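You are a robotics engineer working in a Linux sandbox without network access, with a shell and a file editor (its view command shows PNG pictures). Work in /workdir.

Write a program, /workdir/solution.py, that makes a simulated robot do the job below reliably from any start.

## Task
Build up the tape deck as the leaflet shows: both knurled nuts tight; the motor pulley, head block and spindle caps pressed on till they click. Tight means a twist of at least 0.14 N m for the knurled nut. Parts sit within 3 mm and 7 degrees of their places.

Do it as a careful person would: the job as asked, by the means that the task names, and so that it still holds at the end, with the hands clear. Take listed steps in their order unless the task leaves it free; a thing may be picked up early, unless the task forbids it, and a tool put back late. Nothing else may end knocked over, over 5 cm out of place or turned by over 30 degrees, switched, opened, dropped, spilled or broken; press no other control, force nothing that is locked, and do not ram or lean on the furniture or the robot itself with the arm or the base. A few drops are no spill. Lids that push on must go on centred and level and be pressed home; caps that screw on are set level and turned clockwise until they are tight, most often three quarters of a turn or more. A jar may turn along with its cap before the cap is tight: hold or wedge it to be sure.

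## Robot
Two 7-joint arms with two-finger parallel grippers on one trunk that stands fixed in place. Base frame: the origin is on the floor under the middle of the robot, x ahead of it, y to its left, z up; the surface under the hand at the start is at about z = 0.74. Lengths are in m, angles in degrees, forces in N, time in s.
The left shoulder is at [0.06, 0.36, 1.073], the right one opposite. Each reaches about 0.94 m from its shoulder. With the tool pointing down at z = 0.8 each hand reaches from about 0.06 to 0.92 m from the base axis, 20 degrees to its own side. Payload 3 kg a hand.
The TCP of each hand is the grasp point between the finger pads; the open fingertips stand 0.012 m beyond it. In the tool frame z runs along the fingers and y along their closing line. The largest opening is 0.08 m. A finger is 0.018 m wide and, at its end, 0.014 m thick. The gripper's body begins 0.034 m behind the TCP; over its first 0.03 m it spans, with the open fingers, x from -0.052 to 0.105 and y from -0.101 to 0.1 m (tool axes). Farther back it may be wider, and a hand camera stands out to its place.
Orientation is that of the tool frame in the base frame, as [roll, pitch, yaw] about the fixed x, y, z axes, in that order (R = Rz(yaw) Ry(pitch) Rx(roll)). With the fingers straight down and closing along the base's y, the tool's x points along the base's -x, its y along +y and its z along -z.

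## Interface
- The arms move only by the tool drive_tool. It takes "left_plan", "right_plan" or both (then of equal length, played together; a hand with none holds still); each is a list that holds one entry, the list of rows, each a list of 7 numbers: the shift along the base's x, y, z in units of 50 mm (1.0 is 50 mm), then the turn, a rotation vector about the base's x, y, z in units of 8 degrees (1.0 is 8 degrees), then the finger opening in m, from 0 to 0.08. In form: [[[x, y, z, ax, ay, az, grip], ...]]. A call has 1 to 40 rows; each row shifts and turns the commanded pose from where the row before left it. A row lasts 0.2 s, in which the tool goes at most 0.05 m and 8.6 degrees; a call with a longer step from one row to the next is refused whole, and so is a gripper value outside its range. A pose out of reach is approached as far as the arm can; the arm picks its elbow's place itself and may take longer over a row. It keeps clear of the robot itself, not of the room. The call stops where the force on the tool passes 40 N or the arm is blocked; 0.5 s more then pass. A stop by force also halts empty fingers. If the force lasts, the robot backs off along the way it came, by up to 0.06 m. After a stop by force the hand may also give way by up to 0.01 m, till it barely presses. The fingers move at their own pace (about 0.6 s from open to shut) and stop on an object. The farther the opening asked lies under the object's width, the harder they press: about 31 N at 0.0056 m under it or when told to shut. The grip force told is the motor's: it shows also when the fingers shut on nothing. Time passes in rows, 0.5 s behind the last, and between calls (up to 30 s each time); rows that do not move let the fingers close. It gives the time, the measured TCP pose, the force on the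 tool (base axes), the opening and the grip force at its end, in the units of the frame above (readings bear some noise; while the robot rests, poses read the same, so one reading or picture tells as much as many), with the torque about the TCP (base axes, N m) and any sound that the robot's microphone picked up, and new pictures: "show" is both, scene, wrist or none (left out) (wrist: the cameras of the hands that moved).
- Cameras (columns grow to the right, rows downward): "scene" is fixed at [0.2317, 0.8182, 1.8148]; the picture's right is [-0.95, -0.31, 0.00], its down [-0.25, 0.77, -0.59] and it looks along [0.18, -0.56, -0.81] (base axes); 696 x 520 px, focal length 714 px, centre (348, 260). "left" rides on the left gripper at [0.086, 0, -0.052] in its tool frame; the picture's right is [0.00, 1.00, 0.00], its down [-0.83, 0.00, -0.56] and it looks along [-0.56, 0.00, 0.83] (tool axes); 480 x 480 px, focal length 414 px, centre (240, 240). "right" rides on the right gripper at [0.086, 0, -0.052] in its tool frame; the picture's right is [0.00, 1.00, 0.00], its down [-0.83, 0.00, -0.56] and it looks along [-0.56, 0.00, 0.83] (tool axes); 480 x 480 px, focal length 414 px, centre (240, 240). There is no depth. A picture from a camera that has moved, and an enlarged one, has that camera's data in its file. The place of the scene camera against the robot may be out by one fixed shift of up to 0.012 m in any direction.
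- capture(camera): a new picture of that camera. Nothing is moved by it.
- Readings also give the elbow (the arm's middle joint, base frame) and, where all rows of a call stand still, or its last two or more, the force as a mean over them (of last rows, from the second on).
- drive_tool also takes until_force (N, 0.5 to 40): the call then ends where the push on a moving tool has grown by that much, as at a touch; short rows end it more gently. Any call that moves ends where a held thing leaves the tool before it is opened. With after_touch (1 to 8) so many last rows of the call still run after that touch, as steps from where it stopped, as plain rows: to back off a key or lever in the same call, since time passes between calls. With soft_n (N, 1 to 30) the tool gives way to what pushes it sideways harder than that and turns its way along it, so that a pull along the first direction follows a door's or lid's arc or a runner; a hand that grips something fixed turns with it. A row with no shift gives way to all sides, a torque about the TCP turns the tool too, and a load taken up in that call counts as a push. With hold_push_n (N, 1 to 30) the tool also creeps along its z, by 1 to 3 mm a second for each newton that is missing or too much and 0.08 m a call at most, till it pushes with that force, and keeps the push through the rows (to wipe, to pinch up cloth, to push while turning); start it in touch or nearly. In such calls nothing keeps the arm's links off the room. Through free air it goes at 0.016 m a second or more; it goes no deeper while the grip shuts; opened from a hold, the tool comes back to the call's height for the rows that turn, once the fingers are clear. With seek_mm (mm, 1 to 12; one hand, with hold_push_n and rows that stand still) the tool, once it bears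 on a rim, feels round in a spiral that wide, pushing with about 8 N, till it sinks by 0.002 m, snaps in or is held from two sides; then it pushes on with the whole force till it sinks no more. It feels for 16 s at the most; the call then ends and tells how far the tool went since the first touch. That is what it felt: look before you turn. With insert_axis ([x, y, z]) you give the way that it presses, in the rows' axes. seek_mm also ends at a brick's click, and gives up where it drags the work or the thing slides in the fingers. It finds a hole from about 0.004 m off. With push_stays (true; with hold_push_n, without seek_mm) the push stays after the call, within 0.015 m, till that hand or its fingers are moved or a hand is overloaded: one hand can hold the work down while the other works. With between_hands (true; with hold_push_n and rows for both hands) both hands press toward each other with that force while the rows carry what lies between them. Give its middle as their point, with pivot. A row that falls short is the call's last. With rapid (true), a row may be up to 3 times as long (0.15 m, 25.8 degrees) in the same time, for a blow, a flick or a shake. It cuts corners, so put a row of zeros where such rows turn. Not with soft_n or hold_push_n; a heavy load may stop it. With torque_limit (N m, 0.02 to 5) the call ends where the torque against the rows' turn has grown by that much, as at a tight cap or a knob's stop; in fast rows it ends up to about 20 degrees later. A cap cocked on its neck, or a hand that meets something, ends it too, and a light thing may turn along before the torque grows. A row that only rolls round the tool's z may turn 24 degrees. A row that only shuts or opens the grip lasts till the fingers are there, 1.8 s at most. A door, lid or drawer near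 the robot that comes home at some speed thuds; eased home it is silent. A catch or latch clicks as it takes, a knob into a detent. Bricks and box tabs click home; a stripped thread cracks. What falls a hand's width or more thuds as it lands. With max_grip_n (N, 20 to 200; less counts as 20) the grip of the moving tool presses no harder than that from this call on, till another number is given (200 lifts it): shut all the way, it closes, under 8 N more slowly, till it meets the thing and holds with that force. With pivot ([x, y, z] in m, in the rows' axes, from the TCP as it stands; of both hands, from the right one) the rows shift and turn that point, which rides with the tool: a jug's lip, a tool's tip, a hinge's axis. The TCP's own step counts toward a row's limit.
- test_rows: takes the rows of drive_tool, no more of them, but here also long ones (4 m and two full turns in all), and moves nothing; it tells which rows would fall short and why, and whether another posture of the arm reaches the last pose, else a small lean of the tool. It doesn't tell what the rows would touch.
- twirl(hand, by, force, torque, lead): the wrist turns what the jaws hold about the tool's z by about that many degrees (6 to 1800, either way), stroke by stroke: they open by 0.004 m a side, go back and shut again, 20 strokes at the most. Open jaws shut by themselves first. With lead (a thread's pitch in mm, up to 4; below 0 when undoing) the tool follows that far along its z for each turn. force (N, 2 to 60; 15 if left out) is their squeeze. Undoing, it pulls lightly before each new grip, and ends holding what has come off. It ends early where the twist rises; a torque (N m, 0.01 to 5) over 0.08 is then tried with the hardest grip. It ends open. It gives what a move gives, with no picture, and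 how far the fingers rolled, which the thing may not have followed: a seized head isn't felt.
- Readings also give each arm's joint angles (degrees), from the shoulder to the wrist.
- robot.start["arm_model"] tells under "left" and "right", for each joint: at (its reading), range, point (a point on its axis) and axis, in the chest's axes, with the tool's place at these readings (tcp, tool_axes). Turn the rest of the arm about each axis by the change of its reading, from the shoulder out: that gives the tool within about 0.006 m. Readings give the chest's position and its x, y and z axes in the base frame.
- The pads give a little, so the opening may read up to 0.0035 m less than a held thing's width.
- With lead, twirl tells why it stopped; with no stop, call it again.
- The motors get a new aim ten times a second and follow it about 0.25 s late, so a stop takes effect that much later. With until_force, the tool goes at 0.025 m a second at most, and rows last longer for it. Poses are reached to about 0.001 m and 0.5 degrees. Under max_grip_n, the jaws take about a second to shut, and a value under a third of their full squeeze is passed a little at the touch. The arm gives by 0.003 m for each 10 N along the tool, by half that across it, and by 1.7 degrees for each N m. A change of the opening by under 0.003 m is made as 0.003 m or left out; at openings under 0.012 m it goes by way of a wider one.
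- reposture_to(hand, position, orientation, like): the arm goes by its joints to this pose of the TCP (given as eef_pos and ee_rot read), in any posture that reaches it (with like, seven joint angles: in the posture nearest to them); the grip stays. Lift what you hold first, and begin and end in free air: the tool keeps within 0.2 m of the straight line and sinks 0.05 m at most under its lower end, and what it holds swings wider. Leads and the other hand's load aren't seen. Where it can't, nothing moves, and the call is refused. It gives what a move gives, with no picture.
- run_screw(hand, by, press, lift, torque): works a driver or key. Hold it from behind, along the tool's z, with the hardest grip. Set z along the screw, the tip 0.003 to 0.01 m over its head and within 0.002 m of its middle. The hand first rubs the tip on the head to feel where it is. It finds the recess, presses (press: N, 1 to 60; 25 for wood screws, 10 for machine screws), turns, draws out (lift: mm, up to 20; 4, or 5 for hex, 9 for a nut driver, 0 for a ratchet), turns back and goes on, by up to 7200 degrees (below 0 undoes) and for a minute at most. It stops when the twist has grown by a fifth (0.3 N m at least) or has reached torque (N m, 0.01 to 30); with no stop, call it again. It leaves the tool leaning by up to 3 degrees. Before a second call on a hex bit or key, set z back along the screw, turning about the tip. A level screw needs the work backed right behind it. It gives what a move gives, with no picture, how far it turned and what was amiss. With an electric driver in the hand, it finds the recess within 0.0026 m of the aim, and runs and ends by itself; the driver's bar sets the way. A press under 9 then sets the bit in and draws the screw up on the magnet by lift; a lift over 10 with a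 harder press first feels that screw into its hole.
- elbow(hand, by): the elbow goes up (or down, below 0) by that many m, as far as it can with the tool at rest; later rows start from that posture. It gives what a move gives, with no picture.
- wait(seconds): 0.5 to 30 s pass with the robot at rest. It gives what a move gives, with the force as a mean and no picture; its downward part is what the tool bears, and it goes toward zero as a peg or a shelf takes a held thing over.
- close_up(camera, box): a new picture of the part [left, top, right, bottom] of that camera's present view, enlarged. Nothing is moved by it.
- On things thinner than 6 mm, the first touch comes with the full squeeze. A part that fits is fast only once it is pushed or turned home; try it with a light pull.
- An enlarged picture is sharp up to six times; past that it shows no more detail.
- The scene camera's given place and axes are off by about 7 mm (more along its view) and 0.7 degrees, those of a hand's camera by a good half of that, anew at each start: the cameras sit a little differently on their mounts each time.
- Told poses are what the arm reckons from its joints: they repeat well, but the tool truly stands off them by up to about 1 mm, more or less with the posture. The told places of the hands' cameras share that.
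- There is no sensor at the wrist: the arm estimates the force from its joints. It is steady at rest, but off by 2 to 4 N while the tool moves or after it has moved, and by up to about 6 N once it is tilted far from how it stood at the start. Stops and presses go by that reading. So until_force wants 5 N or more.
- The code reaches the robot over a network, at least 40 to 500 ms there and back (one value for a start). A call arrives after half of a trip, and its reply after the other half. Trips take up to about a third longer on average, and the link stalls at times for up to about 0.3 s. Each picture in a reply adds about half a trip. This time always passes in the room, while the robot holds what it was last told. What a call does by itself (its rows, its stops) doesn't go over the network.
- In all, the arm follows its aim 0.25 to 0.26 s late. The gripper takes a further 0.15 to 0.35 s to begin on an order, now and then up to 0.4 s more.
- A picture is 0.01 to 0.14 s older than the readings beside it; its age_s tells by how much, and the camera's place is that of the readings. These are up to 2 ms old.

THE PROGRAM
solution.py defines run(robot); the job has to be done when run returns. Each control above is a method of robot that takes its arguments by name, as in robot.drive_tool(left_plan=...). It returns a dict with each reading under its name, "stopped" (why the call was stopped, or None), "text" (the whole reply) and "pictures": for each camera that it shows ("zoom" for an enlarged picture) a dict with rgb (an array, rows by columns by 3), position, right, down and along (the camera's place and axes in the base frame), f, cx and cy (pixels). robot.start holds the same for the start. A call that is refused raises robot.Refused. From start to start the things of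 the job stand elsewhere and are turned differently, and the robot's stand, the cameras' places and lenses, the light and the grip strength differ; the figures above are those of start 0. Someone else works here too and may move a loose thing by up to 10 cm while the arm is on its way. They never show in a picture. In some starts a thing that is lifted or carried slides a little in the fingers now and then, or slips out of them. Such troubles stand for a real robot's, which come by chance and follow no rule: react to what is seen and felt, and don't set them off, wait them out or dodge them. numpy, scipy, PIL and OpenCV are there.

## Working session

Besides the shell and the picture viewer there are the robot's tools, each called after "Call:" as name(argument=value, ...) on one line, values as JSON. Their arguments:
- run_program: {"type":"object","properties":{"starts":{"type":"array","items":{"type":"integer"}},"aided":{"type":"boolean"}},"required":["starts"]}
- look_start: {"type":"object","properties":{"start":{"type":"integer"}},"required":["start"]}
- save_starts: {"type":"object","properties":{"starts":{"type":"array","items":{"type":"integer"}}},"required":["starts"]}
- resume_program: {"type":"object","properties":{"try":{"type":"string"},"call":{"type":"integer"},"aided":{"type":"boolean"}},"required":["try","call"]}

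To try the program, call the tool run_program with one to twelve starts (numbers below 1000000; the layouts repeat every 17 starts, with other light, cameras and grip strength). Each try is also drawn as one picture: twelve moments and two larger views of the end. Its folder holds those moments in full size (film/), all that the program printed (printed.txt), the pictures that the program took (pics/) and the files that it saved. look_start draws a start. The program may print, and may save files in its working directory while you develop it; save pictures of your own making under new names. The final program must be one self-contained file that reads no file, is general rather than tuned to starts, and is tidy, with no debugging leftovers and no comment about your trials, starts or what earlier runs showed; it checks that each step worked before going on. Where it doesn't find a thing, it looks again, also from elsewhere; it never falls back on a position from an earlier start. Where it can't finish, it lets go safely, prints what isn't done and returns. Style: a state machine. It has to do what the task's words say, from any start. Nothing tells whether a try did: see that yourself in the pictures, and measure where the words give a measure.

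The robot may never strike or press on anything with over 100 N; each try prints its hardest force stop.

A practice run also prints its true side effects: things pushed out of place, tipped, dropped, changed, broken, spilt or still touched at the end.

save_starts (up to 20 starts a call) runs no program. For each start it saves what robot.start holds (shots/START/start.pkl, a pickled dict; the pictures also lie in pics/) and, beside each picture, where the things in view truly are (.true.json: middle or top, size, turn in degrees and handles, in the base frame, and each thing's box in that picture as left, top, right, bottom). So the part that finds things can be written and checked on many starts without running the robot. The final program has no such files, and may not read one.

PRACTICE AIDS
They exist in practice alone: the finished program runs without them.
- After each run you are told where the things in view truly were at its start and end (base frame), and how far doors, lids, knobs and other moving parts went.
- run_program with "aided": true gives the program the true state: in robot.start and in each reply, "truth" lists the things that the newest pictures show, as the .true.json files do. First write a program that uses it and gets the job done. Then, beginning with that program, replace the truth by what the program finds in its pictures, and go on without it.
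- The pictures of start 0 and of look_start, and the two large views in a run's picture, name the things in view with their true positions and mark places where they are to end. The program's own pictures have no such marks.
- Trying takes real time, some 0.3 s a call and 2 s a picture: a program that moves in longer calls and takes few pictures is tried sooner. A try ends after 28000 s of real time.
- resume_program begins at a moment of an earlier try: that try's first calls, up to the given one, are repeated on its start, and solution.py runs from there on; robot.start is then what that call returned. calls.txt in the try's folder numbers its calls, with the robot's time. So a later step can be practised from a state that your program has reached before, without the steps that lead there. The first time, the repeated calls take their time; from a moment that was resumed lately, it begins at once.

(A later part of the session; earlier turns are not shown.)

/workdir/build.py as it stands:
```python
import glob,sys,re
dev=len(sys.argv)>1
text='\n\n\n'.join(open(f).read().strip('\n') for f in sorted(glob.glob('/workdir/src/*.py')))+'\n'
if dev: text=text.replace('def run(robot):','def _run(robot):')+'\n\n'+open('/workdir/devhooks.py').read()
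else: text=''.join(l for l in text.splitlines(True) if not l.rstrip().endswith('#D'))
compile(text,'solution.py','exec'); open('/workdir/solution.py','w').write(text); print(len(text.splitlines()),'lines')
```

```bash
cd /workdir && cat src/h_bench.py src/i_plan.py
```

```text
# ---------------------------------------------------------------- what is on the bench

BENCH_AREA = np.array([[0.2, -0.58], [0.95, 0.65]])
LIKELY = 0.06       # the least worth of a sighting that is more than chance
PLATE_SEARCH = (0.01, 0.01, 0.01, 0.2, 0.2, 0.1), (10, 7, 5, 3, 2, 1)       # freedom and reaches


def best_fit(shape, poses, views, reaches, freedom, least, **options):
    """The best supported of the fits that start at these poses, if it is supported enough."""
    fits = [refine(shape, pose, views, np.array(reaches) * MM, freedom, **options) for pose in poses]
    return max((fit for fit in fits if fit.support >= least), key=lambda fit: fit.evidence, default=None)


def level_freedom(across, upward, yaw):
    return np.array([across * MM, across * MM, upward * MM, 1e-4, 1e-4, yaw * DEG])


class Bench:
    """The deck as far as it is built up, the fixtures and the loose things."""

    def __init__(self):
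        self.deck, self.assembly, self.filled = None, DECK, []
        self.leaflet, self.boards, self.plate_home = None, [], None
        self.loose = []
        self.blanks = []        # sightings that a closer look did not bear out

    @property
    def table(self):
        return TABLE if self.deck is None else self.deck[2, 3]

    def on_table(self, pose):
        return frame(pose[:3, :3], (*pose[:2, 3], self.table))

    def seat_pose(self, seat):
        return self.deck @ frame(None, seat.place)

    def build_up(self, seats):
        self.assembly, self.filled = DECK, list(seats)
        for seat in self.filled:
            self.assembly = self.assembly.joined(seat.kind.shape, seat.place)

    def blockers(self, without=None):
        """The large things that hide others."""
        return [(self.assembly, self.deck), *([(LEAFLET, self.leaflet)] if self.leaflet is not None else []),
                *((part.kind.shape, part.pose) for part in self.loose
                  if part.kind is PLATE and part is not without)]

    def things(self, without=None):
        if not self.boards:
            return [(UNSEEN, frame(None, TABLE * Z))]
        clutter = [(CLUTTER, pose @ frame(np.diag([1, np.sign(pose[1, 3] - self.deck[1, 3]), 1])))
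                   for _, pose in self.boards if without is None or self.remoteness(without.middle) < 0.1]
        return [*self.blockers(without), *self.boards, *clutter, *(
            (part.kind.shape, part.pose) for part in self.loose
            if part.kind is not PLATE and part is not without and not part.spare)]

    def space(self, without=None, near=None):
        """The room over the whole bench or, more finely, near a place."""
        grid = (Grid(BENCH_AREA[0] - 0.15, BENCH_AREA[1] + 0.15, 3 * MM) if near is None
                else Grid(near[:2] - 0.2, near[:2] + 0.2, MM))
        return Space(self.things(without), self.table, grid)

    def remoteness(self, place):
        """How far a place is from the deck or the nearest board."""
        return min(np.linalg.norm(np.maximum(np.abs(apply(invert(pose), place)[:2]) - (0.155, 0.085), 0))
                   for pose in (self.deck, *(pose for _, pose in self.boards)))

    def grounds(self, spot, radius):
        """The heights of the surfaces that a part may lie on near a spot, the nearest first."""
        tops = [(self.deck, (127, 85), DECK_TOP), *((pose, (155, 85), BOARD_TOP) for _, pose in self.boards)]
        if any(seat.kind is PLATE for seat in self.filled):
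            tops.insert(0, (self.deck @ frame(None, (0, -47 * MM, 0)), (98, 22), DECK_TOP + 27))
        heights = [next((top for pose, half, top in tops if (np.abs(
            apply(invert(pose), np.r_[spot[:2], 0] + radius * way)[:2]) < np.array(half) * MM).all()), 0)
            for way in (0 * X, X, Y, -X, -Y)]
        return [self.table + height * MM for height in dict.fromkeys(heights)]

    def find_deck(self, views):
        poses = [shifted(pose, -DECK_TOP * MM * Z) for pose in find_rectangles(
            views, BENCH_AREA, self.table + DECK_TOP * MM, (125.6, 83.5), 4)] + [self.deck] * (self.deck is not None)
        fit = best_fit(self.assembly, poses, views, (10, 7, 4, 2, 1), level_freedom(10, 2, 2), 0.35, slack=4 * MM)
        if fit is None:
            raise Setback("the deck is not in sight")
        self.deck = self.on_table(fit.pose)

    def calibrate(self, views, mounts):
        """Fits the deck to all views at once, and with it how these cameras sit."""
        fit = best_fit(self.assembly, [self.deck], views, (10, 7, 5, 3, 2, 1.5, 1, 1, 0.7),
                       level_freedom(10, 0.4, 2), 0.45, slack=0.7 * MM, mounts=mounts)
        if fit is None:
            raise Setback("the pictures of the deck do not agree")
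        note("calibrated", fit.support, fit.pose[:3, 3], [twist_between(frame(), m.error) * 1e3 for m in mounts])  #D
        self.deck = fit.pose

    def deck_in(self, view, blockers):
        """The deck's pose as one view has it."""
        fit = best_fit(self.assembly, [self.deck], [view], (4, 3, 2, 1.5, 1, 0.7), level_freedom(2, 0.6, 0.4),
                       0.4, blockers=blockers, slack=0.05 * MM)
        if fit is None:
            raise Surprise("the deck is not where it was")
        note("  deck", fit.support, fit.length, twist_between(self.deck, fit.pose)[[0, 1, 2, 5]] * 1e3)  #D
        show("deck", view, self.assembly, fit.pose)  #D
        return fit.pose

    def empty_seats(self, views):
        """The seats in sight on which no view has their part."""
        empty = []
        for seat in SEATS:
            others = Bench()
            others.build_up(other for other in SEATS if other is not seat)
            pose, blockers = self.seat_pose(seat), [(others.assembly, self.deck)]
            sightings = [locate(seat.kind, pose, [view], blockers, level_freedom(1.5, 0.5, 1)) for view in views]
            note("  review", seat.kind.name, [(seen.support, seen.colour, seen.length) for seen in sightings])  #D
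            sightings = [seen for seen in sightings if seen.length > 20 * MM]
            if sightings and not any(seen.support > 0.4 and seen.colour > 0.3 for seen in sightings):
                empty.append(seat)
        return empty

    def find_leaflet(self, views):
        """Its foot is a long edge behind the deck that ends on both sides."""
        strokes = [(-0.21 * Y, 0.21 * Y, 1), (0.22 * Y, 0.28 * Y, -1.5), (-0.28 * Y, -0.22 * Y, -1.5)]
        x, y = self.deck[:2, 3]
        feet = find_figures(views, np.array([[x + 0.05, y - 0.25], [1.05, y + 0.25]]), self.table, strokes,
                            np.arange(-30, 30) * DEG, 4)
        fit = best_fit(LEAFLET, [foot @ LEAFLET_LEAN for foot in feet], views, (12, 6, 3, 2, 1.5),
                       (0.01, 0.02, 0.0005, 0.02, 0.02, 0.03), 0.5, blockers=self.blockers()[:1])
        if fit is not None:
            self.leaflet = fit.pose

    def plate_guesses(self, views):
        """Groups of poses for the plate: level on its bars, then leaning anyhow along something blue."""
        tops = find_rectangles(views, BENCH_AREA, self.table + (BOARD_TOP + 12 + PLATE_TOP) * MM, (98, 22), 14)
        yield [shifted(top, -PLATE_TOP * MM * Z) for top in tops]
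        for points in coloured_lumps(views, Grid(*BENCH_AREA, 5 * MM), self.table + np.arange(-30, 130, 8) * MM,
                                     "blue", self.blockers(), 3):
            along = np.linalg.eigh(np.cov(points.T))[1][:, 2]
            across = unit(np.cross(Z, along))
            pose = frame(np.c_[along, across, np.cross(along, across)], points.mean(0))
            yield [pose @ frame(turn(yaw * Z) @ turn(roll * DEG * X))
                   for yaw in (0, np.pi) for roll in range(-80, 81, 20)]

    def find_plate(self, views):
        blockers, plates = self.blockers(), []
        for poses in self.plate_guesses(views):
            for pose in poses:
                near = views_of(pose[:3, 3], views, (), 5)
                if near and colour_share(PLATE.shape, [pose] * len(near), near, blockers) > 0.45:
                    plates.append(examine(PLATE, pose, near, blockers, *PLATE_SEARCH))
            if any(plate.sure and plate.support > 0.65 for plate in plates):
                break
        self.loose += sorted((plate for plate in plates if plate.sure), key=lambda plate: -plate.worth)[:1]

    def find_boards(self, views):
        """The board that the plate came on has the bars."""
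        poses = [shifted(pose, -BOARD_TOP * MM * Z) for pose in find_rectangles(
            views, BENCH_AREA, self.table + BOARD_TOP * MM, (155, 85), 10) if pose[0, 0] > 0.7]
        found = []
        while len(found) < 2:
            fit = best_fit(PLAIN_BOARD, poses, views, (5, 3, 2, 1, 1), level_freedom(10, 0.5, 2), 0.42,
                           blockers=self.blockers())
            if fit is None:
                raise Setback("the boards are not in sight")
            found.append(self.on_table(fit.pose))
            poses = [pose for pose in poses if np.linalg.norm(pose[:2, 3] - fit.pose[:2, 3]) > 0.17]
        found.sort(key=lambda pose: -np.linalg.norm((pose - self.plate_home)[:3, 3]))
        self.boards = list(zip(BOARDS, found))

    def is_on(self, part, seat):
        """Whether a part is on the pins of its seat."""
        x, y, z = apply(invert(self.seat_pose(seat)), part.middle) - part.kind.middle
        return np.hypot(x, y) < 3 * MM and z < seat.rise - 2 * MM and part.is_like(
            Sighting(seat.kind, self.seat_pose(seat)))

    def is_loose(self, sighting):
        return not any(sighting.overlaps(Sighting(seat.kind, self.seat_pose(seat))) for seat in self.filled)

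    def identify(self, kinds, views, spot, radius, attitudes_tried):
        """Sightings of the loose thing at a spot, the best first: which kind it is, then how it lies."""
        blockers = self.blockers()
        first = recognise(kinds, views, spot, radius, self.grounds(spot, 0)[0], blockers, (6, 2))
        again = [sighting for best in first[:1] if best.worth > 0 for ground in self.grounds(best.middle, 12 * MM)
                 for sighting in recognise(
                     [best.kind], views, best.middle, 8 * MM, ground, blockers, (attitudes_tried,) * 2)]
        return sorted(filter(self.is_loose, first + again), key=lambda sighting: -sighting.worth)

    def look_closer(self, part, views):
        """What close views show near a part, if anything, and whether that is beyond doubt."""
        blockers = self.blockers(without=part)
        if part.kind is PLATE:
            sightings = [examine(PLATE, part.pose @ frame(turn(yaw * Z)), views, blockers, *PLATE_SEARCH)
                         for yaw in (0, np.pi)]
        else:
            sightings = [examine(part.kind, part.pose, views, blockers, ROUGH_FREEDOM),
                         *self.identify(SMALL_KINDS, views, part.middle, 18 * MM, 5),
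                         *(sighting for ground in self.grounds(part.middle, 12 * MM) for sighting in recognise(
                             [part.kind], views, part.middle, 18 * MM, ground, blockers, (16, 16)))]
        sightings = sorted(filter(self.is_loose, sightings), key=lambda sighting: -sighting.worth)
        note("  closer", len(views), [(s.support, s.colour) for s in sightings[:1]], [(s.kind.name[:6], int(s.tilt / DEG), int(s.worth * 1e3)) for s in sightings if s is sightings[0] or not s.is_like(sightings[0])][:4])  #D
        own = next((sighting for sighting in sightings if sighting.kind is part.kind and sighting.sure), None)
        sightings = [sighting for sighting in sightings if own is None or sighting.overlaps(own)]
        if not sightings or not sightings[0].sure:
            return None, False
        best = sightings[0]
        return best, all(other.is_like(best) or other.worth < 0.9 * best.worth for other in sightings)

    def steadied(self, part, views):
        """The part's pose, fitted finely: stood square if it nearly does, and on what bears it."""
        kind, blockers = part.kind, self.blockers(without=part)
        blockers = [(shape, pose) for shape, pose in blockers if shape is not kind.shape]
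        freedom = np.r_[np.full(3, 2 * MM), np.full(3, 8 * DEG)]
        pose = examine(kind, part.pose, views, blockers, freedom, (1.5, 1, 0.7, 0.5)).pose
        note("  fine", apply(pose, kind.middle) * 1e3, pose[:3, 2], "low", (apply(pose, kind.points)[:, 2].min() - self.table) * 1e3)  #D
        middle, rotation = apply(pose, kind.middle), pose[:3, :3]
        for axis in (rotation.T[2:] if kind.round else rotation.T):
            if abs(axis[2]) > np.cos(5 * DEG):
                rotation, freedom[3:5] = turn_between(axis, np.sign(axis[2]) * Z) @ rotation, 1e-4
        pose = frame(rotation, middle - rotation @ kind.middle)
        gaps = np.array(self.grounds(middle, kind.radius)) - kind.bottom(pose)
        if np.abs(gaps).min() < 2.5 * MM:
            pose, freedom[2] = shifted(pose, gaps[np.abs(gaps).argmin()] * Z), 0.05 * MM
        pose = examine(kind, pose, views, blockers, freedom, (1.5, 1, 0.7, 0.5)).pose
        for view in views: show("inspect", view, kind.shape, pose)  #D
        return pose

    def find_parts(self, views, wanted, thorough):
        """Looks for these kinds, one entry a part, wherever edges meet; if thorough, on the deck too."""
        kinds = [kind for kind in SMALL_KINDS if kind in wanted]
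        middles = np.array([pose[:2, 3] for _, pose in self.boards])
        grid = Grid(middles.min(0) - (0.26, 0.32), middles.max(0) + (0.32, 0.22), 1.5 * MM)
        spots = busy_spots(views, grid, self.table + 15 * MM, self.blockers(), 45)
        if thorough:
            spots += [spot for top in (DECK_TOP, DECK_TOP + 27) for spot in busy_spots(
                views, Grid(self.deck[:2, 3] - 0.16, self.deck[:2, 3] + 0.16, 1.5 * MM),
                self.table + (top + 8) * MM, self.blockers(), 12)
                if abs(self.grounds(spot, 0)[0] - self.table - top * MM) < MM]
        found = []
        for spot in spots:
            if not any(part.covers(spot) and part.worth > 2 * LIKELY for part in found):
                found += (self.identify(kinds, views, spot, 20 * MM, 16) if thorough
                          else self.identify(kinds, views, spot, 20 * MM, 5)[:1])
        for part in sorted(found, key=self.credit, reverse=True):
            if part.worth > LIKELY / 2 and not any(part.overlaps(other) for other in self.loose):
                part.spare = (part.worth < LIKELY
                              or sum(other.kind is part.kind for other in self.loose) >= wanted.count(part.kind))
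                self.loose.append(part)

    def credit(self, part):
        """A sighting's worth, less for a far one and for one that came to nothing before."""
        blanks = sum(blank.kind is part.kind and blank.covers(part.middle) for blank in self.blanks)
        return part.worth / (1 + self.remoteness(part.middle) / 0.12) / (1 + blanks)

    def take_stock(self, views, wanted):
        self.loose, again = [], bool(self.boards)
< truncated lines 254-269 >
...M - 1 * MM)
PAD_SPOTS = np.array(list(product((0, -3, 3, -5.5, 5.5), (0,), (2, 5, 7.5, 9.5)))) * MM
MOST_DROP = 4.5 * MM
LEAST_LEEWAY = 0.7 * MM
ASKEW = 12 * DEG    # a part that sits more askew in the fingers is set down and taken anew
THIN = 6 * MM       # so is one that hangs by a pin thinner than this


class Manner(Enum):
    """Ways to take a part, the best first."""
    IN_LINE = auto()    # by a grip, with the fingers along its axis, so that it can go straight to its seat
    LEANING = auto()    # by a grip, at any lean, to stand it up or to move it
    LOOSE = auto()      # across it anyhow, to get it out of a tight place


@dataclass(eq=False)
class Hold:
    """A pose of the hand about a part of that width, with the opening to come or to leave by."""
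    tool: np.ndarray
    held: np.ndarray            # the part's pose in the tool frame
    width: float
    opening: float
    value: float
    play: float = 0.0           # by how much the part may get narrower, as it swings in the fingers
    then: np.ndarray = None     # the hand's pose for taking the part anew
    arm: Arm = None


def count_alike(tool, others, reach):
    return sum(np.abs(tool[:3, :3] - other[:3, :3]).max() < 0.3 and np.linalg.norm((tool - other)[:2, 3]) < reach
               for other in others)


def safety(leeway):
    return np.interp(leeway / MM, (0, 2, 4, 8), (-2, 1, 2, 2.3))


def progress(kind, tilt):
    """How near a part is to standing upright, once it is let go at this tilt."""
    return np.interp(tilt, np.r_[np.array([0, 0.4, 0.7, 1]) * kind.topple, np.array([90, 112, 125, 180]) * DEG],
                     (10, 9.2, 7.2, 3, 4.5, 3.2, 0, 0.5))


def release_values(kind, rotation, places):
    """For a part held so, at each release lean: its progress, and how far the hand reaches below it."""
    drop = np.maximum((kind.points @ rotation.T @ RELEASE_UPS.T).min(0) + places @ RELEASE_UPS.T - HAND_BOTTOM, 0)
    gain = progress(kind, kind.tilt(RELEASE_UPS @ rotation[:, 2])) - 0.35 * drop / MM
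    return np.where(drop < MOST_DROP, gain, -np.inf), drop


def facing(kind, pose, up):
    """Of the two poses that a reversible part has, the one whose top is up."""
    if kind.reversible and pose[:3, 2] @ up < 0:
        return pose @ frame(turn(np.pi * X), kind.height * Z)
    return pose


def closing_lines(rotation, grip):
    """The nearly level directions in which the fingers can shut on a grip of a part turned so."""
    if grip.across is not None:
        lines = [rotation @ grip.across]
    elif abs(rotation[2, 2]) > np.cos(8 * DEG):
        lines = [rotation @ turn(angle * Z) @ X for angle in np.arange(0, 180, 15) * DEG]
    else:
        lines = [unit(np.cross(rotation[:, 2], Z))]
    return [sign * line for line in lines for sign in (1, -1) if abs(line[2]) < np.sin(14 * DEG)]


def loose_grips(kind, rotation):
    """Grips straight across a part that is turned so, from all sides, the narrowest first."""
    grips = []
    for yaw in np.arange(0, 180, 15) * DEG:
        across, along = turn(yaw * Z)[:2] @ rotation
        extent = (kind.points - kind.middle) @ across
        middle = kind.middle + across * (extent.max() + extent.min()) / 2
        grips.append(Grip(np.ptp(extent), middle - 3.5 * MM * along, middle + 3.5 * MM * along, across))
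    return sorted((grip for grip in grips if grip.width < OPEN), key=lambda grip: grip.width)


def places_in_hand(kind, grip, rotation, lean):
    """Where the part's origin may lie in the tool frame when it is turned so, and how well it is held.

    The fingers, coming down at that lean, have to get past the part's wider portions.
    """
    line, points = grip.line @ rotation.T, kind.points @ rotation.T
    places = (PAD_SPOTS - line[1::max(3, len(line) // 9), None]).reshape(-1, 3)
    places = places[np.unique(np.rint(places / (1.5 * MM)), axis=0, return_index=True)[1]]
    x, _, z = np.moveaxis(line + places[:, None], -1, 0)
    on_pad = (np.abs(x) < 8 * MM) * np.interp(z / MM, (-6, -5, 8, 11.5), (0, 1, 1, 0.5), right=0)
    length = on_pad.sum(1)
    off_middle = np.abs((x * on_pad).sum(1)) / np.maximum(length, 1)
    off_balance = np.abs((rotation @ kind.middle + places)[:, 0])
    x, y, z = np.moveaxis(points + places[:, None], -1, 0)
    wider, depth = np.abs(y) - grip.width / 2, 13.2 * MM - z
    swept = depth * np.tan(lean) / 2 * (wider > 2.5 * MM)
    snags = ((wider > 0.6 * MM) & (depth > 0) & (np.abs(x - swept) < 10.5 * MM + np.abs(swept))
             | (np.abs(x) < 25 * MM) & (z < -29 * MM)).any(1)
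    good = (length >= 4) & ~snags
    return places[good], (0.2 * np.minimum(length, 10) - (0.1 * off_middle + 0.015 * off_balance) / MM)[good]


def find_grasps(part, space, manner):
    """Holds that the hand has room for."""
    kind, grasps, in_line = part.kind, [], manner is Manner.IN_LINE
    pose = facing(kind, part.pose, Z)
    bottom = min(kind.bottom(pose), space.height(part.middle))
    grips = [grip for grip in kind.grips if grip.width > THIN or not in_line]
    for rank, grip in enumerate(loose_grips(kind, pose[:3, :3]) if manner is Manner.LOOSE else grips):
        play = grip.width / 2 * (manner is Manner.LOOSE)
        for line in closing_lines(pose[:3, :3], grip):
            yaw = np.arctan2(-line[0], line[1])
            roll = turn_between(turn(yaw * Z) @ Y, line)
            axis = (roll @ turn(yaw * Z)).T @ pose[:3, 2]
            for lean in [np.arctan2(axis[0], axis[2])] if in_line else LEANS:
                if abs(lean) > LEANS[-1] or in_line and abs(axis[1]) > 0.1:
                    continue
                rotation = roll @ tool_rotation(yaw, lean)
                in_hand = rotation.T @ pose[:3, :3]
                places, values = places_in_hand(kind, grip, in_hand, lean)
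                values = values - 0.3 * abs(lean) - 0.3 * rank
                if not in_line:
                    values = values + release_values(kind, in_hand, places)[0].max(1)
                points = pose[:3, 3] - places @ rotation.T
                tips = points[:, 2] + (finger_points(grip.width) @ rotation[2]).min() - bottom
                usable = np.isfinite(values) & (tips > 0)
                if not usable.any():
                    continue
                tools = np.array([frame(rotation, point) for point in points[usable]])
                openings, leeway = space.best_openings(tools, grip.width, np.array([7, 5, 3.5, 2]) * MM)
                values = (values + 0.15 * np.minimum(tips, 4 * MM) / MM)[usable] + safety(leeway)
                grasps += [Hold(tools[i], facing(kind, invert(tools[i]) @ pose, -Z), grip.width, openings[i],
                                values[i], play) for i in np.argsort(-values)[:3]
                           if leeway[i] > LEAST_LEEWAY and openings[i] <= OPEN]
    return grasps


class Planner:
    """Plans the holds for one part on its way to one seat."""

    def __init__(self, bench, arms, part, seat, failed):
        self.bench, self.arms, self.part, self.seat, self.failed = bench, arms, part, seat, failed
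        self.space = bench.space(without=part)
        self.seat_space = bench.space(without=part, near=bench.seat_pose(seat)[:3, 3])

    def best_for(self, arm, holds, count=1):
        """The best of the holds that this arm reaches, its strain and earlier failures counted in."""
        chosen = []
        for hold in sorted(holds, key=lambda hold: -hold.value):
            if len(chosen) >= count and hold.value <= chosen[count - 1].value:
                break
            cost = 1.5 * arm.joints.strain(hold.tool, self.space) + 0.5 * arm.distance(hold.tool[:3, 3])
            if hold.then is not None and np.isfinite(cost):
                cost += min(3, *(other.joints.strain(hold.then, self.space) for other in self.arms))
            cost += 1.5 * count_alike(hold.tool, self.failed, 25 * MM)
            if np.isfinite(cost) and not count_alike(hold.tool, arm.dead_ends, 50 * MM):
                chosen = sorted([*chosen, replace(hold, arm=arm, value=hold.value - cost)],
                                key=lambda hold: -hold.value)
        return chosen[:count]

    def pick(self):
        """A hold with which the part can go straight to its seat, else one to set it down better."""
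        near = self.bench.space(without=self.part, near=self.part.middle)
        for manner in Manner:
            sequel, count = (self.fit, 10) if manner is Manner.IN_LINE else (self.rest, 4)
            grasps = find_grasps(self.part, near, manner)
            pairs = [(grasp, sequel(grasp)) for arm in self.arms for grasp in self.best_for(arm, grasps, count)]
            if any(following for _, following in pairs):
                return max((pair for pair in pairs if pair[1]), key=lambda pair: pair[0].value + 0.7 * pair[1].value)[0]
        raise Surprise(f"no hand can take the {self.part.kind.name} where it lies")

    def onto(self, grasp, pose, spins, space):
        """The hold that brings the part, grasped so, to a pose turned by one of the spins; or None."""
        tools = [pose @ frame(turn(spin * DEG * Z)) @ invert(grasp.held) for spin in spins]
        openings, leeway = space.best_openings(tools, grasp.width, np.array([5, 3.5, 2]) * MM)
        holds = [replace(grasp, tool=tool, opening=opening, value=safety(room) - 0.1 * abs(wrap(
            split_rotation(tool[:3, :3])[1] - grasp.arm.heading(tool[:3, 3]))))
            for tool, opening, room in zip(tools, openings, leeway) if room > LEAST_LEEWAY]
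        return next(iter(self.best_for(grasp.arm, holds)), None)

    def fit(self, grasp):
        """The hold that puts the part, grasped so, on the seat; or None."""
        if angle_between(grasp.held[:3, 2], -Z) > ASKEW or grasp.width < THIN or grasp.play:
            return None
        spins = range(0, 360, 10 if self.seat.kind.round else 360)
        return self.onto(grasp, self.bench.seat_pose(self.seat), spins, self.seat_space)

    @cached_property
    def spots(self):
        """Free level places between and on the boards, and how well each suits the next pick."""
        bench, radius = self.bench, self.part.kind.radius
        corners = np.vstack([apply(pose, np.array(list(product((-135, 135), (-65, 65), (0,)))) * MM)
                             for _, pose in bench.boards])[:, :2]
        points = Grid(corners.min(0), corners.max(0), 15 * MM).points(0).reshape(-1, 3)
        points = points[Delaunay(corners).find_simplex(points[:, :2]) >= 0]
        points[:, 2] = self.space.height(points)
        around = [self.space.height(points + (radius + 14 * MM) * turn(angle * Z) @ X)
                  for angle in np.arange(8) * np.pi / 4]
        room = self.space.gap(points + 2 * MM * Z) - radius
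        seat = bench.seat_pose(self.seat)[:3, 3]
        awkward = np.min([np.maximum(np.abs(np.linalg.norm((points - arm.joints.shoulder)[:, :2], axis=1)
                                            - 0.54) - 0.14, 0) + max(arm.distance(seat) - 0.74, 0) * 2
                          for arm in self.arms], 0)
        values = (np.minimum(room, 35 * MM) / (25 * MM) - awkward / (30 * MM)
                  + np.minimum(self.space.gap(points + 45 * MM * Z), 0.11) / 0.07
                  - np.linalg.norm(points - self.part.middle, axis=1))
        good = ((np.abs(around - points[:, 2]) < MM).all(0) & (room > 14 * MM)
                & (points[:, 2] < bench.table + (BOARD_TOP + 1) * MM))
        best = np.flatnonzero(good)[np.argsort(-values[good])[:70]]
        return points[best], values[best]

    def rest(self, grasp):
        """The hold that sets the part, grasped so, down on a free place as upright as can be; or None."""
        kind, held, (spots, spot_values), holds = self.part.kind, grasp.held, self.spots, []
        if kind is PLATE and np.linalg.norm((self.part.pose - self.bench.plate_home)[:3, 3]) > 15 * MM:
            return self.onto(grasp, self.bench.plate_home, (0, 180), self.space)
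        (gains,), (drops,) = release_values(kind, held[:3, :3], held[None, :3, 3])
        opening = min(grasp.width + 12 * MM, OPEN)
        for i, yaw in product(np.argsort(-gains)[:3], np.arange(0, 360, 30) * DEG):
            if not np.isfinite(gains[i]) or not len(spots):
                break
            rotation = tool_rotation(yaw, RELEASE_LEANS[i])
            offset = rotation @ apply(held, kind.middle)
            offset[2] = (apply(held, kind.points) @ rotation[2]).min() - drops[i]
            tools = np.array([frame(rotation, spot - offset) for spot in spots])
            leeway = np.minimum(self.space.body_room(tools), self.space.finger_room(tools, opening))
            values = gains[i] + spot_values + np.minimum(leeway, 15 * MM) / (15 * MM)
            values -= 2 * (np.abs(rotation - grasp.tool[:3, :3]).max() < 0.6 and not kind.round)
            top, thens = rotation @ held[:3, 2], [None] * len(spots)
            if kind.tilt(top[2]) > kind.topple:
                righting = tool_rotation(np.arctan2(-top[1], -top[0]), -22 * DEG)
                thens = [frame(righting, spot + 16 * MM * Z) for spot in spots]
                values += np.interp(self.space.body_room(thens), (0, 15 * MM), (-3, 0))
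            holds += [replace(grasp, tool=tool, opening=opening, value=value, then=then)
                      for tool, value, then, room in zip(tools, values, thens, leeway) if room > 5 * MM]
        return next(iter(self.best_for(grasp.arm, holds)), None)

    def lookouts(self, arm, place, count):
        """Tool poses from which the camera sees a place from different sides."""
        heading, blockers = arm.heading(place), self.bench.blockers(without=self.part)
        above = arm.joints.shoulder + np.clip(arm.distance(place), 0.37, 0.73) * turn(heading * Z) @ X
        above[2] = max(place[2] + 0.13, TRAVEL_HEIGHTS[0] + 0.01)
        around = place + 7 * MM * np.array([Z, X, Y, -X, -Y])
        tools, shown = [], []
        for yaw in heading + np.arange(-150, 151, 30) * DEG:
            for tool in (frame(tool_rotation(yaw), above + rise * Z) for rise in (0, 0.04, 0.08)):
                view = arm.lens.taken_from(tool)
                share = view.open_to(around, blockers).mean()
                if (view.inside(view.project(around)[0], 40).all() and share > 0.5
                        and self.space.body_room([shifted(tool, -15 * MM * Z)])[0] > 12 * MM
                        and arm.joints.strain(tool, self.space) < 1.2):
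                    tools.append(tool)
                    shown.append(share)
                    break
        chosen = []
        while tools and len(chosen) < count:
            apart = [min((angle_between(tool[:3, 0], other[:3, 0]) for other in chosen), default=0) for tool in tools]
            effort = [angle_between(tool[:3, 0], (chosen or [arm.aim])[-1][:3, 0]) for tool in tools]
            best = int(np.argmax(np.minimum(apart, 90 * DEG) - 0.3 * np.array(effort) + 4 * np.array(shown)))
            chosen.append(tools.pop(best))
            del shown[best]
        return chosen
```

```bash
cd /workdir && grep -n -i -B2 -A4 "twirl" runs/031_start120/calls.txt | cut -c1-260 | head -80; echo; grep -n "NUT" src/c_models.py; grep -n -i "twirl" runs/031_start12[1-9]/calls.txt | cut -c1-200 | head -60; cat devhooks.py
```

```text
304-304 451.2 s capture
305-305 454.3 s drive_tool
306:306 517.5 s twirl
307:307 578.2 s twirl
308:308 600.2 s twirl
309-309 602.0 s drive_tool
310-310 603.6 s drive_tool
311-311 610.3 s drive_tool
312-312 611.7 s drive_tool
--
393-393 764.3 s capture
394-394 767.4 s drive_tool
395:395 831.0 s twirl
396:396 891.9 s twirl
397:397 916.7 s twirl
398-398 918.5 s drive_tool
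399-399 920.1 s drive_tool
400-400 927.0 s drive_tool
401-401 928.2 s drive_tool

156:NUT = turned_part("knurled nut", 0.8, 33, ((5, 14, 18),), [
159:NUT_PITCH = 0.8 * MM
176:SMALL_KINDS = (PULLEY, FLYWHEEL, IDLER, NUT, PINCH, GUIDE, REEL, CAP, HEAD)
197:    *(seat(NUT, PINS[name], 27, 11, 5, screws=True) for name in ("stud 1", "stud 2")),
runs/031_start122/calls.txt:276:276 458.0 s twirl
runs/031_start122/calls.txt:277:277 519.3 s twirl
runs/031_start122/calls.txt:278:278 576.5 s twirl
runs/031_start122/calls.txt:318:318 708.7 s twirl
runs/031_start122/calls.txt:319:319 770.0 s twirl
runs/031_start122/calls.txt:320:320 816.7 s twirl
runs/031_start123/calls.txt:341:341 561.2 s twirl
runs/031_start123/calls.txt:342:342 620.5 s twirl
runs/031_start123/calls.txt:343:343 644.2 s twirl
runs/031_start123/calls.txt:382:382 760.0 s twirl
runs/031_start123/calls.txt:383:383 819.5 s twirl
runs/031_start123/calls.txt:384:384 843.3 s twirl
runs/031_start124/calls.txt:530:530 770.5 s twirl
runs/031_start124/calls.txt:531:531 830.5 s twirl
runs/031_start124/calls.txt:532:532 854.4 s twirl
runs/031_start124/calls.txt:577:577 982.6 s twirl
runs/031_start124/calls.txt:578:578 1042.5 s twirl
runs/031_start124/calls.txt:579:579 1066.8 s twirl
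runs/031_start125/calls.txt:315:315 484.8 s twirl
runs/031_start125/calls.txt:316:316 545.9 s twirl
runs/031_start125/calls.txt:317:317 606.0 s twirl
runs/031_start125/calls.txt:318:318 617.6 s twirl
runs/031_start125/calls.txt:365:365 751.6 s twirl
runs/031_start125/calls.txt:366:366 813.8 s twirl
runs/031_start125/calls.txt:367:367 847.8 s twirl
runs/031_start126/calls.txt:295:295 523.5 s twirl
runs/031_start126/calls.txt:296:296 583.3 s twirl
runs/031_start126/calls.txt:297:297 607.0 s twirl
runs/031_start126/calls.txt:340:340 742.9 s twirl
runs/031_start126/calls.txt:341:341 802.9 s twirl
runs/031_start126/calls.txt:342:342 839.8 s twirl
runs/031_start127/calls.txt:319:319 580.1 s twirl
runs/031_start127/calls.txt:320:320 639.6 s twirl
runs/031_start127/calls.txt:321:321 665.5 s twirl
runs/031_start127/calls.txt:360:360 797.8 s twirl
runs/031_start127/calls.txt:361:361 857.4 s twirl
runs/031_start127/calls.txt:362:362 881.2 s twirl
runs/031_start128/calls.txt:312:312 461.9 s twirl
runs/031_start128/calls.txt:313:313 521.6 s twirl
runs/031_start128/calls.txt:314:314 593.7 s twirl
runs/031_start128/calls.txt:315:315 609.4 s twirl
runs/031_start128/calls.txt:357:357 743.5 s twirl
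runs/031_start128/calls.txt:358:358 802.8 s twirl
runs/031_start128/calls.txt:359:359 826.6 s twirl
runs/031_start129/calls.txt:346:346 556.9 s twirl
runs/031_start129/calls.txt:347:347 617.7 s twirl
runs/031_start129/calls.txt:348:348 652.1 s twirl
runs/031_start129/calls.txt:390:390 778.2 s twirl
runs/031_start129/calls.txt:391:391 837.5 s twirl
runs/031_start129/calls.txt:392:392 861.7 s twirl
def tilt_of(pose):
    return angle_between(pose[:3, 2], Z)


# dev-only hooks, inserted after the imports by build.py dev
import pickle as _pickle, os as _os, time as _time
np.set_printoptions(precision=3, suppress=True, linewidth=250, legacy='1.25')
_BLANK = np.zeros((480, 480, 3), np.uint8); _log = open('log.txt', 'a', buffering=1); _N = [0, 0]; _ROBOT = []
def _fmt(a):
    if isinstance(a, (float, np.floating)): return '%.4g' % a
    if isinstance(a, (list, tuple)): return '(' + ' '.join(map(_fmt, a)) + ')'
    return str(a)
def note(*a): _log.write(' '.join(map(_fmt, a)) + '\n')
def show(tag, view, shape, pose):
    im = view.rgb.copy(); t = trace(shape, pose, view)
    for p, n in zip(t.pixels, t.normals):
        d = np.array([n[1], -n[0]]) * 1.5
        cv2.line(im, tuple(((p - d) * 16).astype(int)), tuple(((p + d) * 16).astype(int)), (0, 255, 0), 1, cv2.LINE_AA, 4)
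    _N[0] += 1; _os.makedirs('o', exist_ok=True); cv2.imwrite('o/%03d_%s.jpg' % (_N[0], tag), im[..., ::-1]); note('    pic', _N[0], tag)
    _pickle.dump(dict(png=cv2.imencode('.png', view.rgb)[1], f=view.f, middle=view.middle, told=view.told, error=view.mount.error, opening=view.opening, pose=pose, kind=next((k.name for k in (*SMALL_KINDS, PLATE) if k.shape is shape), 'deck')), open('o/%03d.pkl' % _N[0], 'wb'))
def _named():
    return {**{k.name: k for k in (*SMALL_KINDS, PLATE)}, **{'seat%d' % i: s for i, s in enumerate(SEATS)}, 'b0': BOARDS[0], 'b1': BOARDS[1], 'DECK': DECK, 'blank': _BLANK}
class _Counter:
    def __init__(s, robot): s.r = robot; s.start = robot.start; s.Refused = robot.Refused
    def __getattr__(s, name):
        def call(**k):
            _N[1] += 1
            return getattr(s.r, name)(**k)
        return call
class _P(_pickle.Pickler):
    def persistent_id(s, o):
        if isinstance(o, _Counter): return 'robot'
        if isinstance(o, np.ndarray) and o.shape == (480, 480, 3): return 'blank'
        if isinstance(o, type) and o.__module__ == __name__: return 'class:' + o.__name__
        return s.names.get(id(o))
class _U(_pickle.Unpickler):
    def persistent_load(s, n): return _ROBOT[0] if n == 'robot' else globals()[n[6:]] if n.startswith('class:') else _named()[n]
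def checkpoint(job, state):
    _os.makedirs('ck', exist_ok=True); note('    call', _N[1], 'cpu %.0f' % _time.process_time())
    d = dict(job.__dict__); b = d['bench'] = copy(job.bench); b.assembly = None
    for a in job.arms: a.joints._postures.clear(); a.reply = {k: v for k, v in a.reply.items() if k != 'pictures'}
    p = _P(open('ck/%04d_%s.pkl' % (_N[1], state.name), 'wb')); p.names = {id(v): k for k, v in _named().items()}; p.dump(d)
def load_checkpoint(path, job):
    job.__dict__.update(_U(open(path, 'rb')).load()); job.bench.build_up([s for s in SEATS if s not in job.todo])
def run(robot):
    _ROBOT.append(_Counter(robot))
    if robot.start.get('time') == 0: return _run(_ROBOT[0])
    path = open('/workdir/resume.txt').read().strip(); job = Job.__new__(Job); load_checkpoint(path, job)
    _N[1] = int(path.split('/')[-1][:4]); job.run(State[path.split('/')[-1][5:-4]])
```

```bash
cd /workdir && for r in runs/029_* runs/030_*; do echo $r; grep -h -E "twirl|wrung|^TIGHTEN" $r/log.txt | cut -c1-150; done 2>/dev/null | head -120; sed -n 150,200p src/c_models.py; cat runs/032_start120/printed.txt runs/033_start120/printed.txt | cut -c1-300 | head -60
```

```text
runs/029_start100
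TIGHTEN t=384 knurled nut left [ 39  22   0 120   0  37   0]
  twirl 3294 1120 7 [510.528 -11.183 822.952]
  twirl 2174 900 6 [510.228 -11.183 821.452]
  twirl 1274 136 3 [510.028 -11.083 821.552]
  wrung 21.5 (-0.02 0.03 0.02)
TIGHTEN t=595 knurled nut left [ 14  42  18  87 -15  52   6]
  twirl 3287 1110 7 [680.191  15.928 822.588]
  twirl 2177 900 6 [680.091  15.828 820.488]
  twirl 1277 333 4 [679.091  15.728 820.088]
  wrung 22.2 (-0.08 -0.02 -0.13)
runs/029_start101
TIGHTEN t=561 knurled nut right [ 43  17   5 127  -2  35   2]
  twirl 3225 1040 7 [418.382  55.627 823.468]
  twirl 2185 900 6 [418.282  55.327 821.968]
  twirl 1285 263 4 [418.082  55.127 821.768]
  wrung 23.8 (-0.3 -0.08 0)
TIGHTEN t=798 knurled nut left [ 35  25  17 116 -12  40  10]
  twirl 3115 1130 7 [ 415.644 -117.234  821.54 ]
  twirl 1985 900 6 [ 415.344 -117.534  820.04 ]
  twirl 1085 164 3 [ 415.144 -117.234  819.94 ]
  wrung 23.6 (0.14 -0.03 -0.07)
runs/029_start102
TIGHTEN t=448 knurled nut left [ 38  22 -11 120   6  37  -6]
  twirl 3155 1120 7 [582.298  94.843 823.712]
  twirl 2035 900 6 [582.298  94.743 822.212]
  twirl 1135 136 3 [581.398  94.543 822.212]
  wrung 28.9 (-0.4 0.11 -0.05)
TIGHTEN t=712 knurled nut left [ 12   0  16 154   1  25  -1]
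  twirl 3117 1130 7 [424.23  162.392 822.541]
  twirl 1987 900 6 [424.23  162.092 822.141]
  twirl 1087 136 3 [424.03  162.592 821.841]
  wrung 25.1 (-0.26 -0.03 0)
runs/029_start103
TIGHTEN t=410 knurled nut right [46 47  0 76  0 55  0]
  twirl 3129 1010 7 [568.221 178.006 822.805]
  twirl 2119 900 6 [568.421 177.906 820.105]
  twirl 1219 286 4 [568.221 178.206 820.205]
  wrung 28.1 (0.12 0.39 0.12)
TIGHTEN t=771 knurled nut left [ 20  -5   7 160   0  24  -2]
  twirl 3125 1130 7 [396.483 188.119 824.016]
  twirl 1995 900 6 [396.483 188.719 824.316]
  twirl 1095 136 3 [396.683 188.219 825.216]
  wrung 28 (0.23 0.12 0.11)
runs/029_start104
TIGHTEN t=421 knurled nut right [42 37 -7 95  5 47  1]
  twirl 2760 1020 7 [616.7    46.39  822.723]
  twirl 1740 900 6 [616.6    46.59  822.123]
  twirl 839.8 261 4 [616.     45.99  821.523]
  wrung 32.1 (0.33 0.41 0.01)
runs/029_start105
TIGHTEN t=432 knurled nut left [ 31  25   7 114  -4  40   3]
  twirl 3079 1120 7 [532.169 -23.701 822.52 ]
  twirl 1959 900 6 [532.169 -24.101 822.22 ]
  twirl 1059 164 3 [531.969 -23.601 822.42 ]
  wrung 27.5 (-0.09 0.09 -0.12)
TIGHTEN t=654 knurled nut left [ 25  57  18  61 -16  63   8]
  twirl 3187 1110 7 [688.528 -94.14  823.368]
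  twirl 2077 890 6 [688.428 -94.74  821.268]
  twirl 1187 184 4 [688.228 -94.54  820.868]
  wrung 26.8 (-0.07 0.06 -0.11)
runs/029_start106
TIGHTEN t=585 knurled nut left [ 25  15  15 131  -7  33   6]
  twirl 3039 1130 7 [455.917   6.741 823.396]
  twirl 1909 900 6 [455.617   6.741 823.296]
  twirl 1009 136 3 [455.417   7.241 823.196]
  wrung 27.7 (0.04 0.16 -0.04)
TIGHTEN t=808 knurled nut left [  6  28  21 111 -15  42  12]
  twirl 2849 1130 7 [612.267  77.334 823.811]
  twirl 1719 900 6 [612.067  78.134 821.811]
  twirl 818.7 130 3 [612.267  77.934 822.111]
  wrung 27.9 (-0.17 0.13 0.02)
runs/029_start107
TIGHTEN t=407 knurled nut left [30 35 -7 98  5 46  0]
  twirl 3107 1120 7 [674.059  83.528 823.045]
  twirl 1987 900 6 [673.759  83.528 822.045]
  twirl 1087 272 6 [674.359  83.428 822.345]
  wrung 27.5 (-0.1 -0.06 0.09)
TIGHTEN t=638 knurled nut left [ 17  11   5 137  -2  31   2]
  twirl 3163 1130 7 [521.529 163.061 823.   ]
  twirl 2033 900 6 [520.829 164.361 822.   ]
  twirl 1133 135 3 [520.029 163.061 822.1  ]
  wrung 26.9 (0.14 -0.02 -0.01)
runs/029_start108
TIGHTEN t=431 knurled nut left [ 21   7   7 143  -1  29   2]
  twirl 2944 1130 7 [472.233 131.077 822.291]
  twirl 1814 900 6 [471.433 132.577 822.091]
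  twirl 913.7 136 3 [471.833 131.677 822.291]
  wrung 28.9 (0.22 -0.15 0.03)
TIGHTEN t=785 knurled nut left [ 41  19   3 125  -2  34   0]
  twirl 3048 1130 7 [452.149 -38.792 821.628]
  twirl 1918 900 6 [451.449 -38.492 820.528]
  twirl 1018 135 3 [450.749 -38.792 820.828]
  wrung 28.7 (0.13 -0.07 0.16)
runs/029_start109
TIGHTEN t=400 knurled nut left [ 24   9  -2 140   0  29   4]
  twirl 3102 1140 7 [511.254 175.348 823.2  ]
  twirl 1962 890 6 [510.754 175.148 822.3  ]
  twirl 1072 195 5 [510.754 174.748 823.   ]
  wrung 26.8 (-0.02 -0.03 0)
TIGHTEN t=623 knurled nut left [ 46  20  -7 122   5  36  -1]
  twirl 3096 1130 7 [504.742   2.441 823.723]
  twirl 1966 900 6 [504.142   2.641 822.623]
  twirl 1066 136 3 [503.942   2.841 822.723]
  wrung 27.1 (0.14 0.06 -0.11)
runs/030_start110
TIGHTEN t=767 knurled nut left [ 13  30   5 105  -4  43   3]
  twirl 2979 1120 7 [670.281 163.827 821.405]
  twirl 1859 900 6 [670.281 164.027 820.405]
  twirl 959.1 135 3 [670.081 163.927 820.305]
  wrung 26.9 (-0.02 0.1 0.07)
TIGHTEN t=1117 knurled nut left [ 19   9   6 139  -1  30  21]
  twirl 3110 1150 7 [499.59  138.823 821.57 ]
  twirl 1960 900 6 [499.09  138.723 818.57 ]
  twirl 1060 222 5 [499.09  139.223 818.87 ]
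  wrung 27 (0.06 0.14 -0.13)
runs/030_start111
runs/030_start112
TIGHTEN t=881 knurled nut right [ 34   2   2 150   0  26  22]
  twirl 3155 1020 7 [ 406.557 -103.011  823.359]
    (11.8, 14.2, "brass"), (4.9, 14.2, "steel"), (4.9, 28.3, "steel"), (4.9, 45), (3.9, 46, "steel"),
    (0, 46)])
IDLER = turned_part("idler wheel", 1.2, 66, ((9.5, 19.5, 13.8), (1, 8, 34.4)), [
    (3.7, 0, "steel"), (11.5, 0, "black"), (16.2, 0), (17.2, 1, "black"), (17.2, 7.8),
    (16.2, 8.8, "black"), (11.5, 8.8, "steel"), (6.9, 8.8, "steel"), (6.9, 19.5), (6.4, 20, "steel"),
    (2.6, 20)])
NUT = turned_part("knurled nut", 0.8, 33, ((5, 14, 18),), [
    (3.2, 0, "steel"), (5.6, 0, "steel"), (5.6, 5.3, "steel"), (9.3, 5.3, "steel"), (9.3, 13.4),
    (8.8, 14, "steel"), (2.75, 14)])
NUT_PITCH = 0.8 * MM
PINCH = turned_part("pinch roller", 0.9, 45, ((1, 17, 20.2),), [
    (3.7, 0), (4.6, 0, "black"), (9.4, 0), (10.1, 0.7, "black"), (10.1, 17.3), (9.4, 18, "black"),
    (4.6, 18, "brass"), (2.6, 18)], reversible=True)
GUIDE = turned_part("guide roller", 0.8, 40, ((0, 18, 15.6),), [
    (3.5, 0, "white"), (7.85, 0, "white"), (7.85, 4.5), (6.7, 5.5, "white"), (6.7, 12.4),
    (7.85, 13.4, "white"), (7.85, 17.9, "white"), (3.35, 17.9)], reversible=True)
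REEL = turned_part("reel table", 1.5, 70, ((13.5, 25.5, 13.8), (0, 12, 49.2)), [
    (3.7, 0, "white"), (24.1, 0), (24.7, 0.6, "white"), (24.7, 11.5), (24.15, 12, "white"),
    (22.75, 12.4, "green"), (10.75, 12.4, "white"), (6.9, 12, "white"), (6.9, 25.3), (6.4, 25.8, "white"),
    (2.75, 25.8)])
CAP = turned_part("spindle cap", 0.8, 40, ((0, 13, 15),), [
    (3.5, 0, "red"), (7.55, 0, "red"), (7.55, 9.2, "red"), (7.55, 12.8, "red"), (4.05, 15.9, "red"), (0, 15.9)])
HEAD = Kind("head block", head_block_shape(), 21.8 * MM,
            (grip(36, 2 * Z, 20 * Z, X), grip(21.9, (0, -1.95, 5.5), (0, -1.95, 16), Y)), 37 * DEG, False)
PLATE = Kind("head plate", plate_shape(), PLATE_TOP * MM,
             (grip(44, (-45, 0, 2.5), (45, 0, 2.5), Y), grip(4.9, (*PINCH_PIN, 7), (*PINCH_PIN, 25))), 70 * DEG, False)
SMALL_KINDS = (PULLEY, FLYWHEEL, IDLER, NUT, PINCH, GUIDE, REEL, CAP, HEAD)


@dataclass(eq=False)
class Seat:
    """A part's place on the deck."""
    kind: Kind
    place: np.ndarray       # of its foot, in the deck's frame
    rise: float             # how far above that it is clear of the pins
    rest: float             # how far above that it rests till it is pressed or screwed on
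    clicks: bool = False
    screws: bool = False


def seat(kind, at, height, rise, rest=0.0, **fastening):
    return Seat(kind, np.array([*at[:2], DECK_TOP + height]) * MM, rise * MM, rest * MM, **fastening)


SEATS = (  # in the leaflet's order
    seat(PULLEY, PINS["motor"], 3, 12, 2, clicks=True), seat(FLYWHEEL, PINS["flywheel"], 2, 26),
    seat(IDLER, PINS["idler"], 4, 22), seat(PLATE, (0, -47), 22, 26),
    *(seat(NUT, PINS[name], 27, 11, 5, screws=True) for name in ("stud 1", "stud 2")),
    seat(PINCH, (22, -55), 27, 21), seat(HEAD, (-32, -36), 27, 9, 1, clicks=True),
    *(seat(GUIDE, PINS[name], 27, 21) for name in ("guide 1", "guide 2")),
    *(seat(REEL, PINS[name], 18, 36) for name in ("reel 1", "reel 2")),
time: 600.2
left_eef_pos: [0.3799, 0.5806, 1.1405]
left_ee_rot: [179.8, -0.2, -179.9]
left_ft_force: [-0.2, 1.5, -0.3]
left_mean force: [-0.29, 1.49, -0.32]
left_ft_torque: [-0.08, 0.09, 0.03]
left_grip_width: 0.0795
left_grasp_force: 0.1
left_joint angles: [-32.4, -30.6, -1.7, 138.5, -1.2, 72.2, -33.5]
left_elbow: [-0.0171, 0.3141, 1.387]
right_eef_pos: [0.5698, 0.1776, 0.8173]
right_ee_rot: [179.8, 0.5, -85.9]
right_ft_force: [1.3, 0.1, -1.6]
right_mean force: [1.13, 0.23, -1.74]
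right_ft_torque: [0.01, 0.08, 0.09]
right_grip_width: 0.0291
right_grasp_force: 0.2
right_joint angles: [32.6, 54.5, 19.1, 75.7, -18.9, 52.7, -38.5]
right_elbow: [0.3001, -0.1739, 1.1929]
chest position: [0.0, -0.0, 1.073]
chest axes: [[1.0, 0.0, 0.0], [0.0, 1.0, 0.0], [0.0, 0.0, 1.0]]
fingers rolled: 2.0
strokes: 2
stopped: the twist at the wrist rose to the torque asked for
0 {'stopped': 'the twist at the wrist rose to the torque asked for', 'time': 612.4, 'right_eef_pos': [0.5698, 0.1776, 0.8172], 'right_ee_rot': [179.8, 0.5, -91.8], 'right_ft_force': [-0.3, -0.1, -0.6], 'right_mean force': [-0.14, -0.19, -0.56], 'right_ft_torque': [0.05, -0.03, 0.07], 'right_grip_wid
1 {'stopped': 'the twist at the wrist rose to the torque asked for', 'time': 624.8, 'right_eef_pos': [0.5694, 0.1776, 0.8172], 'right_ee_rot': [179.7, 0.4, -96.4], 'right_ft_force': [-0.1, 0.5, -1.2], 'right_mean force': [0.24, 0.39, -1.04], 'right_ft_torque': [-0.06, -0.2, 0.01], 'right_grip_width'
2 {'stopped': 'the force on the tool passed its limit at 40 N (the readings are from after the stop); the commanded pose is now the measured one', 'time': 629.6, 'right_eef_pos': [0.5697, 0.1773, 0.8175], 'right_ee_rot': [179.7, 0.4, -100.2], 'right_ft_force': [-0.6, 0.2, 0.2], 'right_mean force': [
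0 639.4 the twist at the wrist rose to the torque asked for [0.5693, 0.1767, 0.8194] [179.6, 0.4, -114.9] 421.0 5
1 651.5 the twist at the wrist rose to the torque asked for [0.5693, 0.1766, 0.8194] [179.6, 0.4, -119.5] 2.0 2
2 663.8 the twist at the wrist rose to the torque asked for [0.5694, 0.1766, 0.8194] [179.5, 0.5, -120.7] 1.0 2
```

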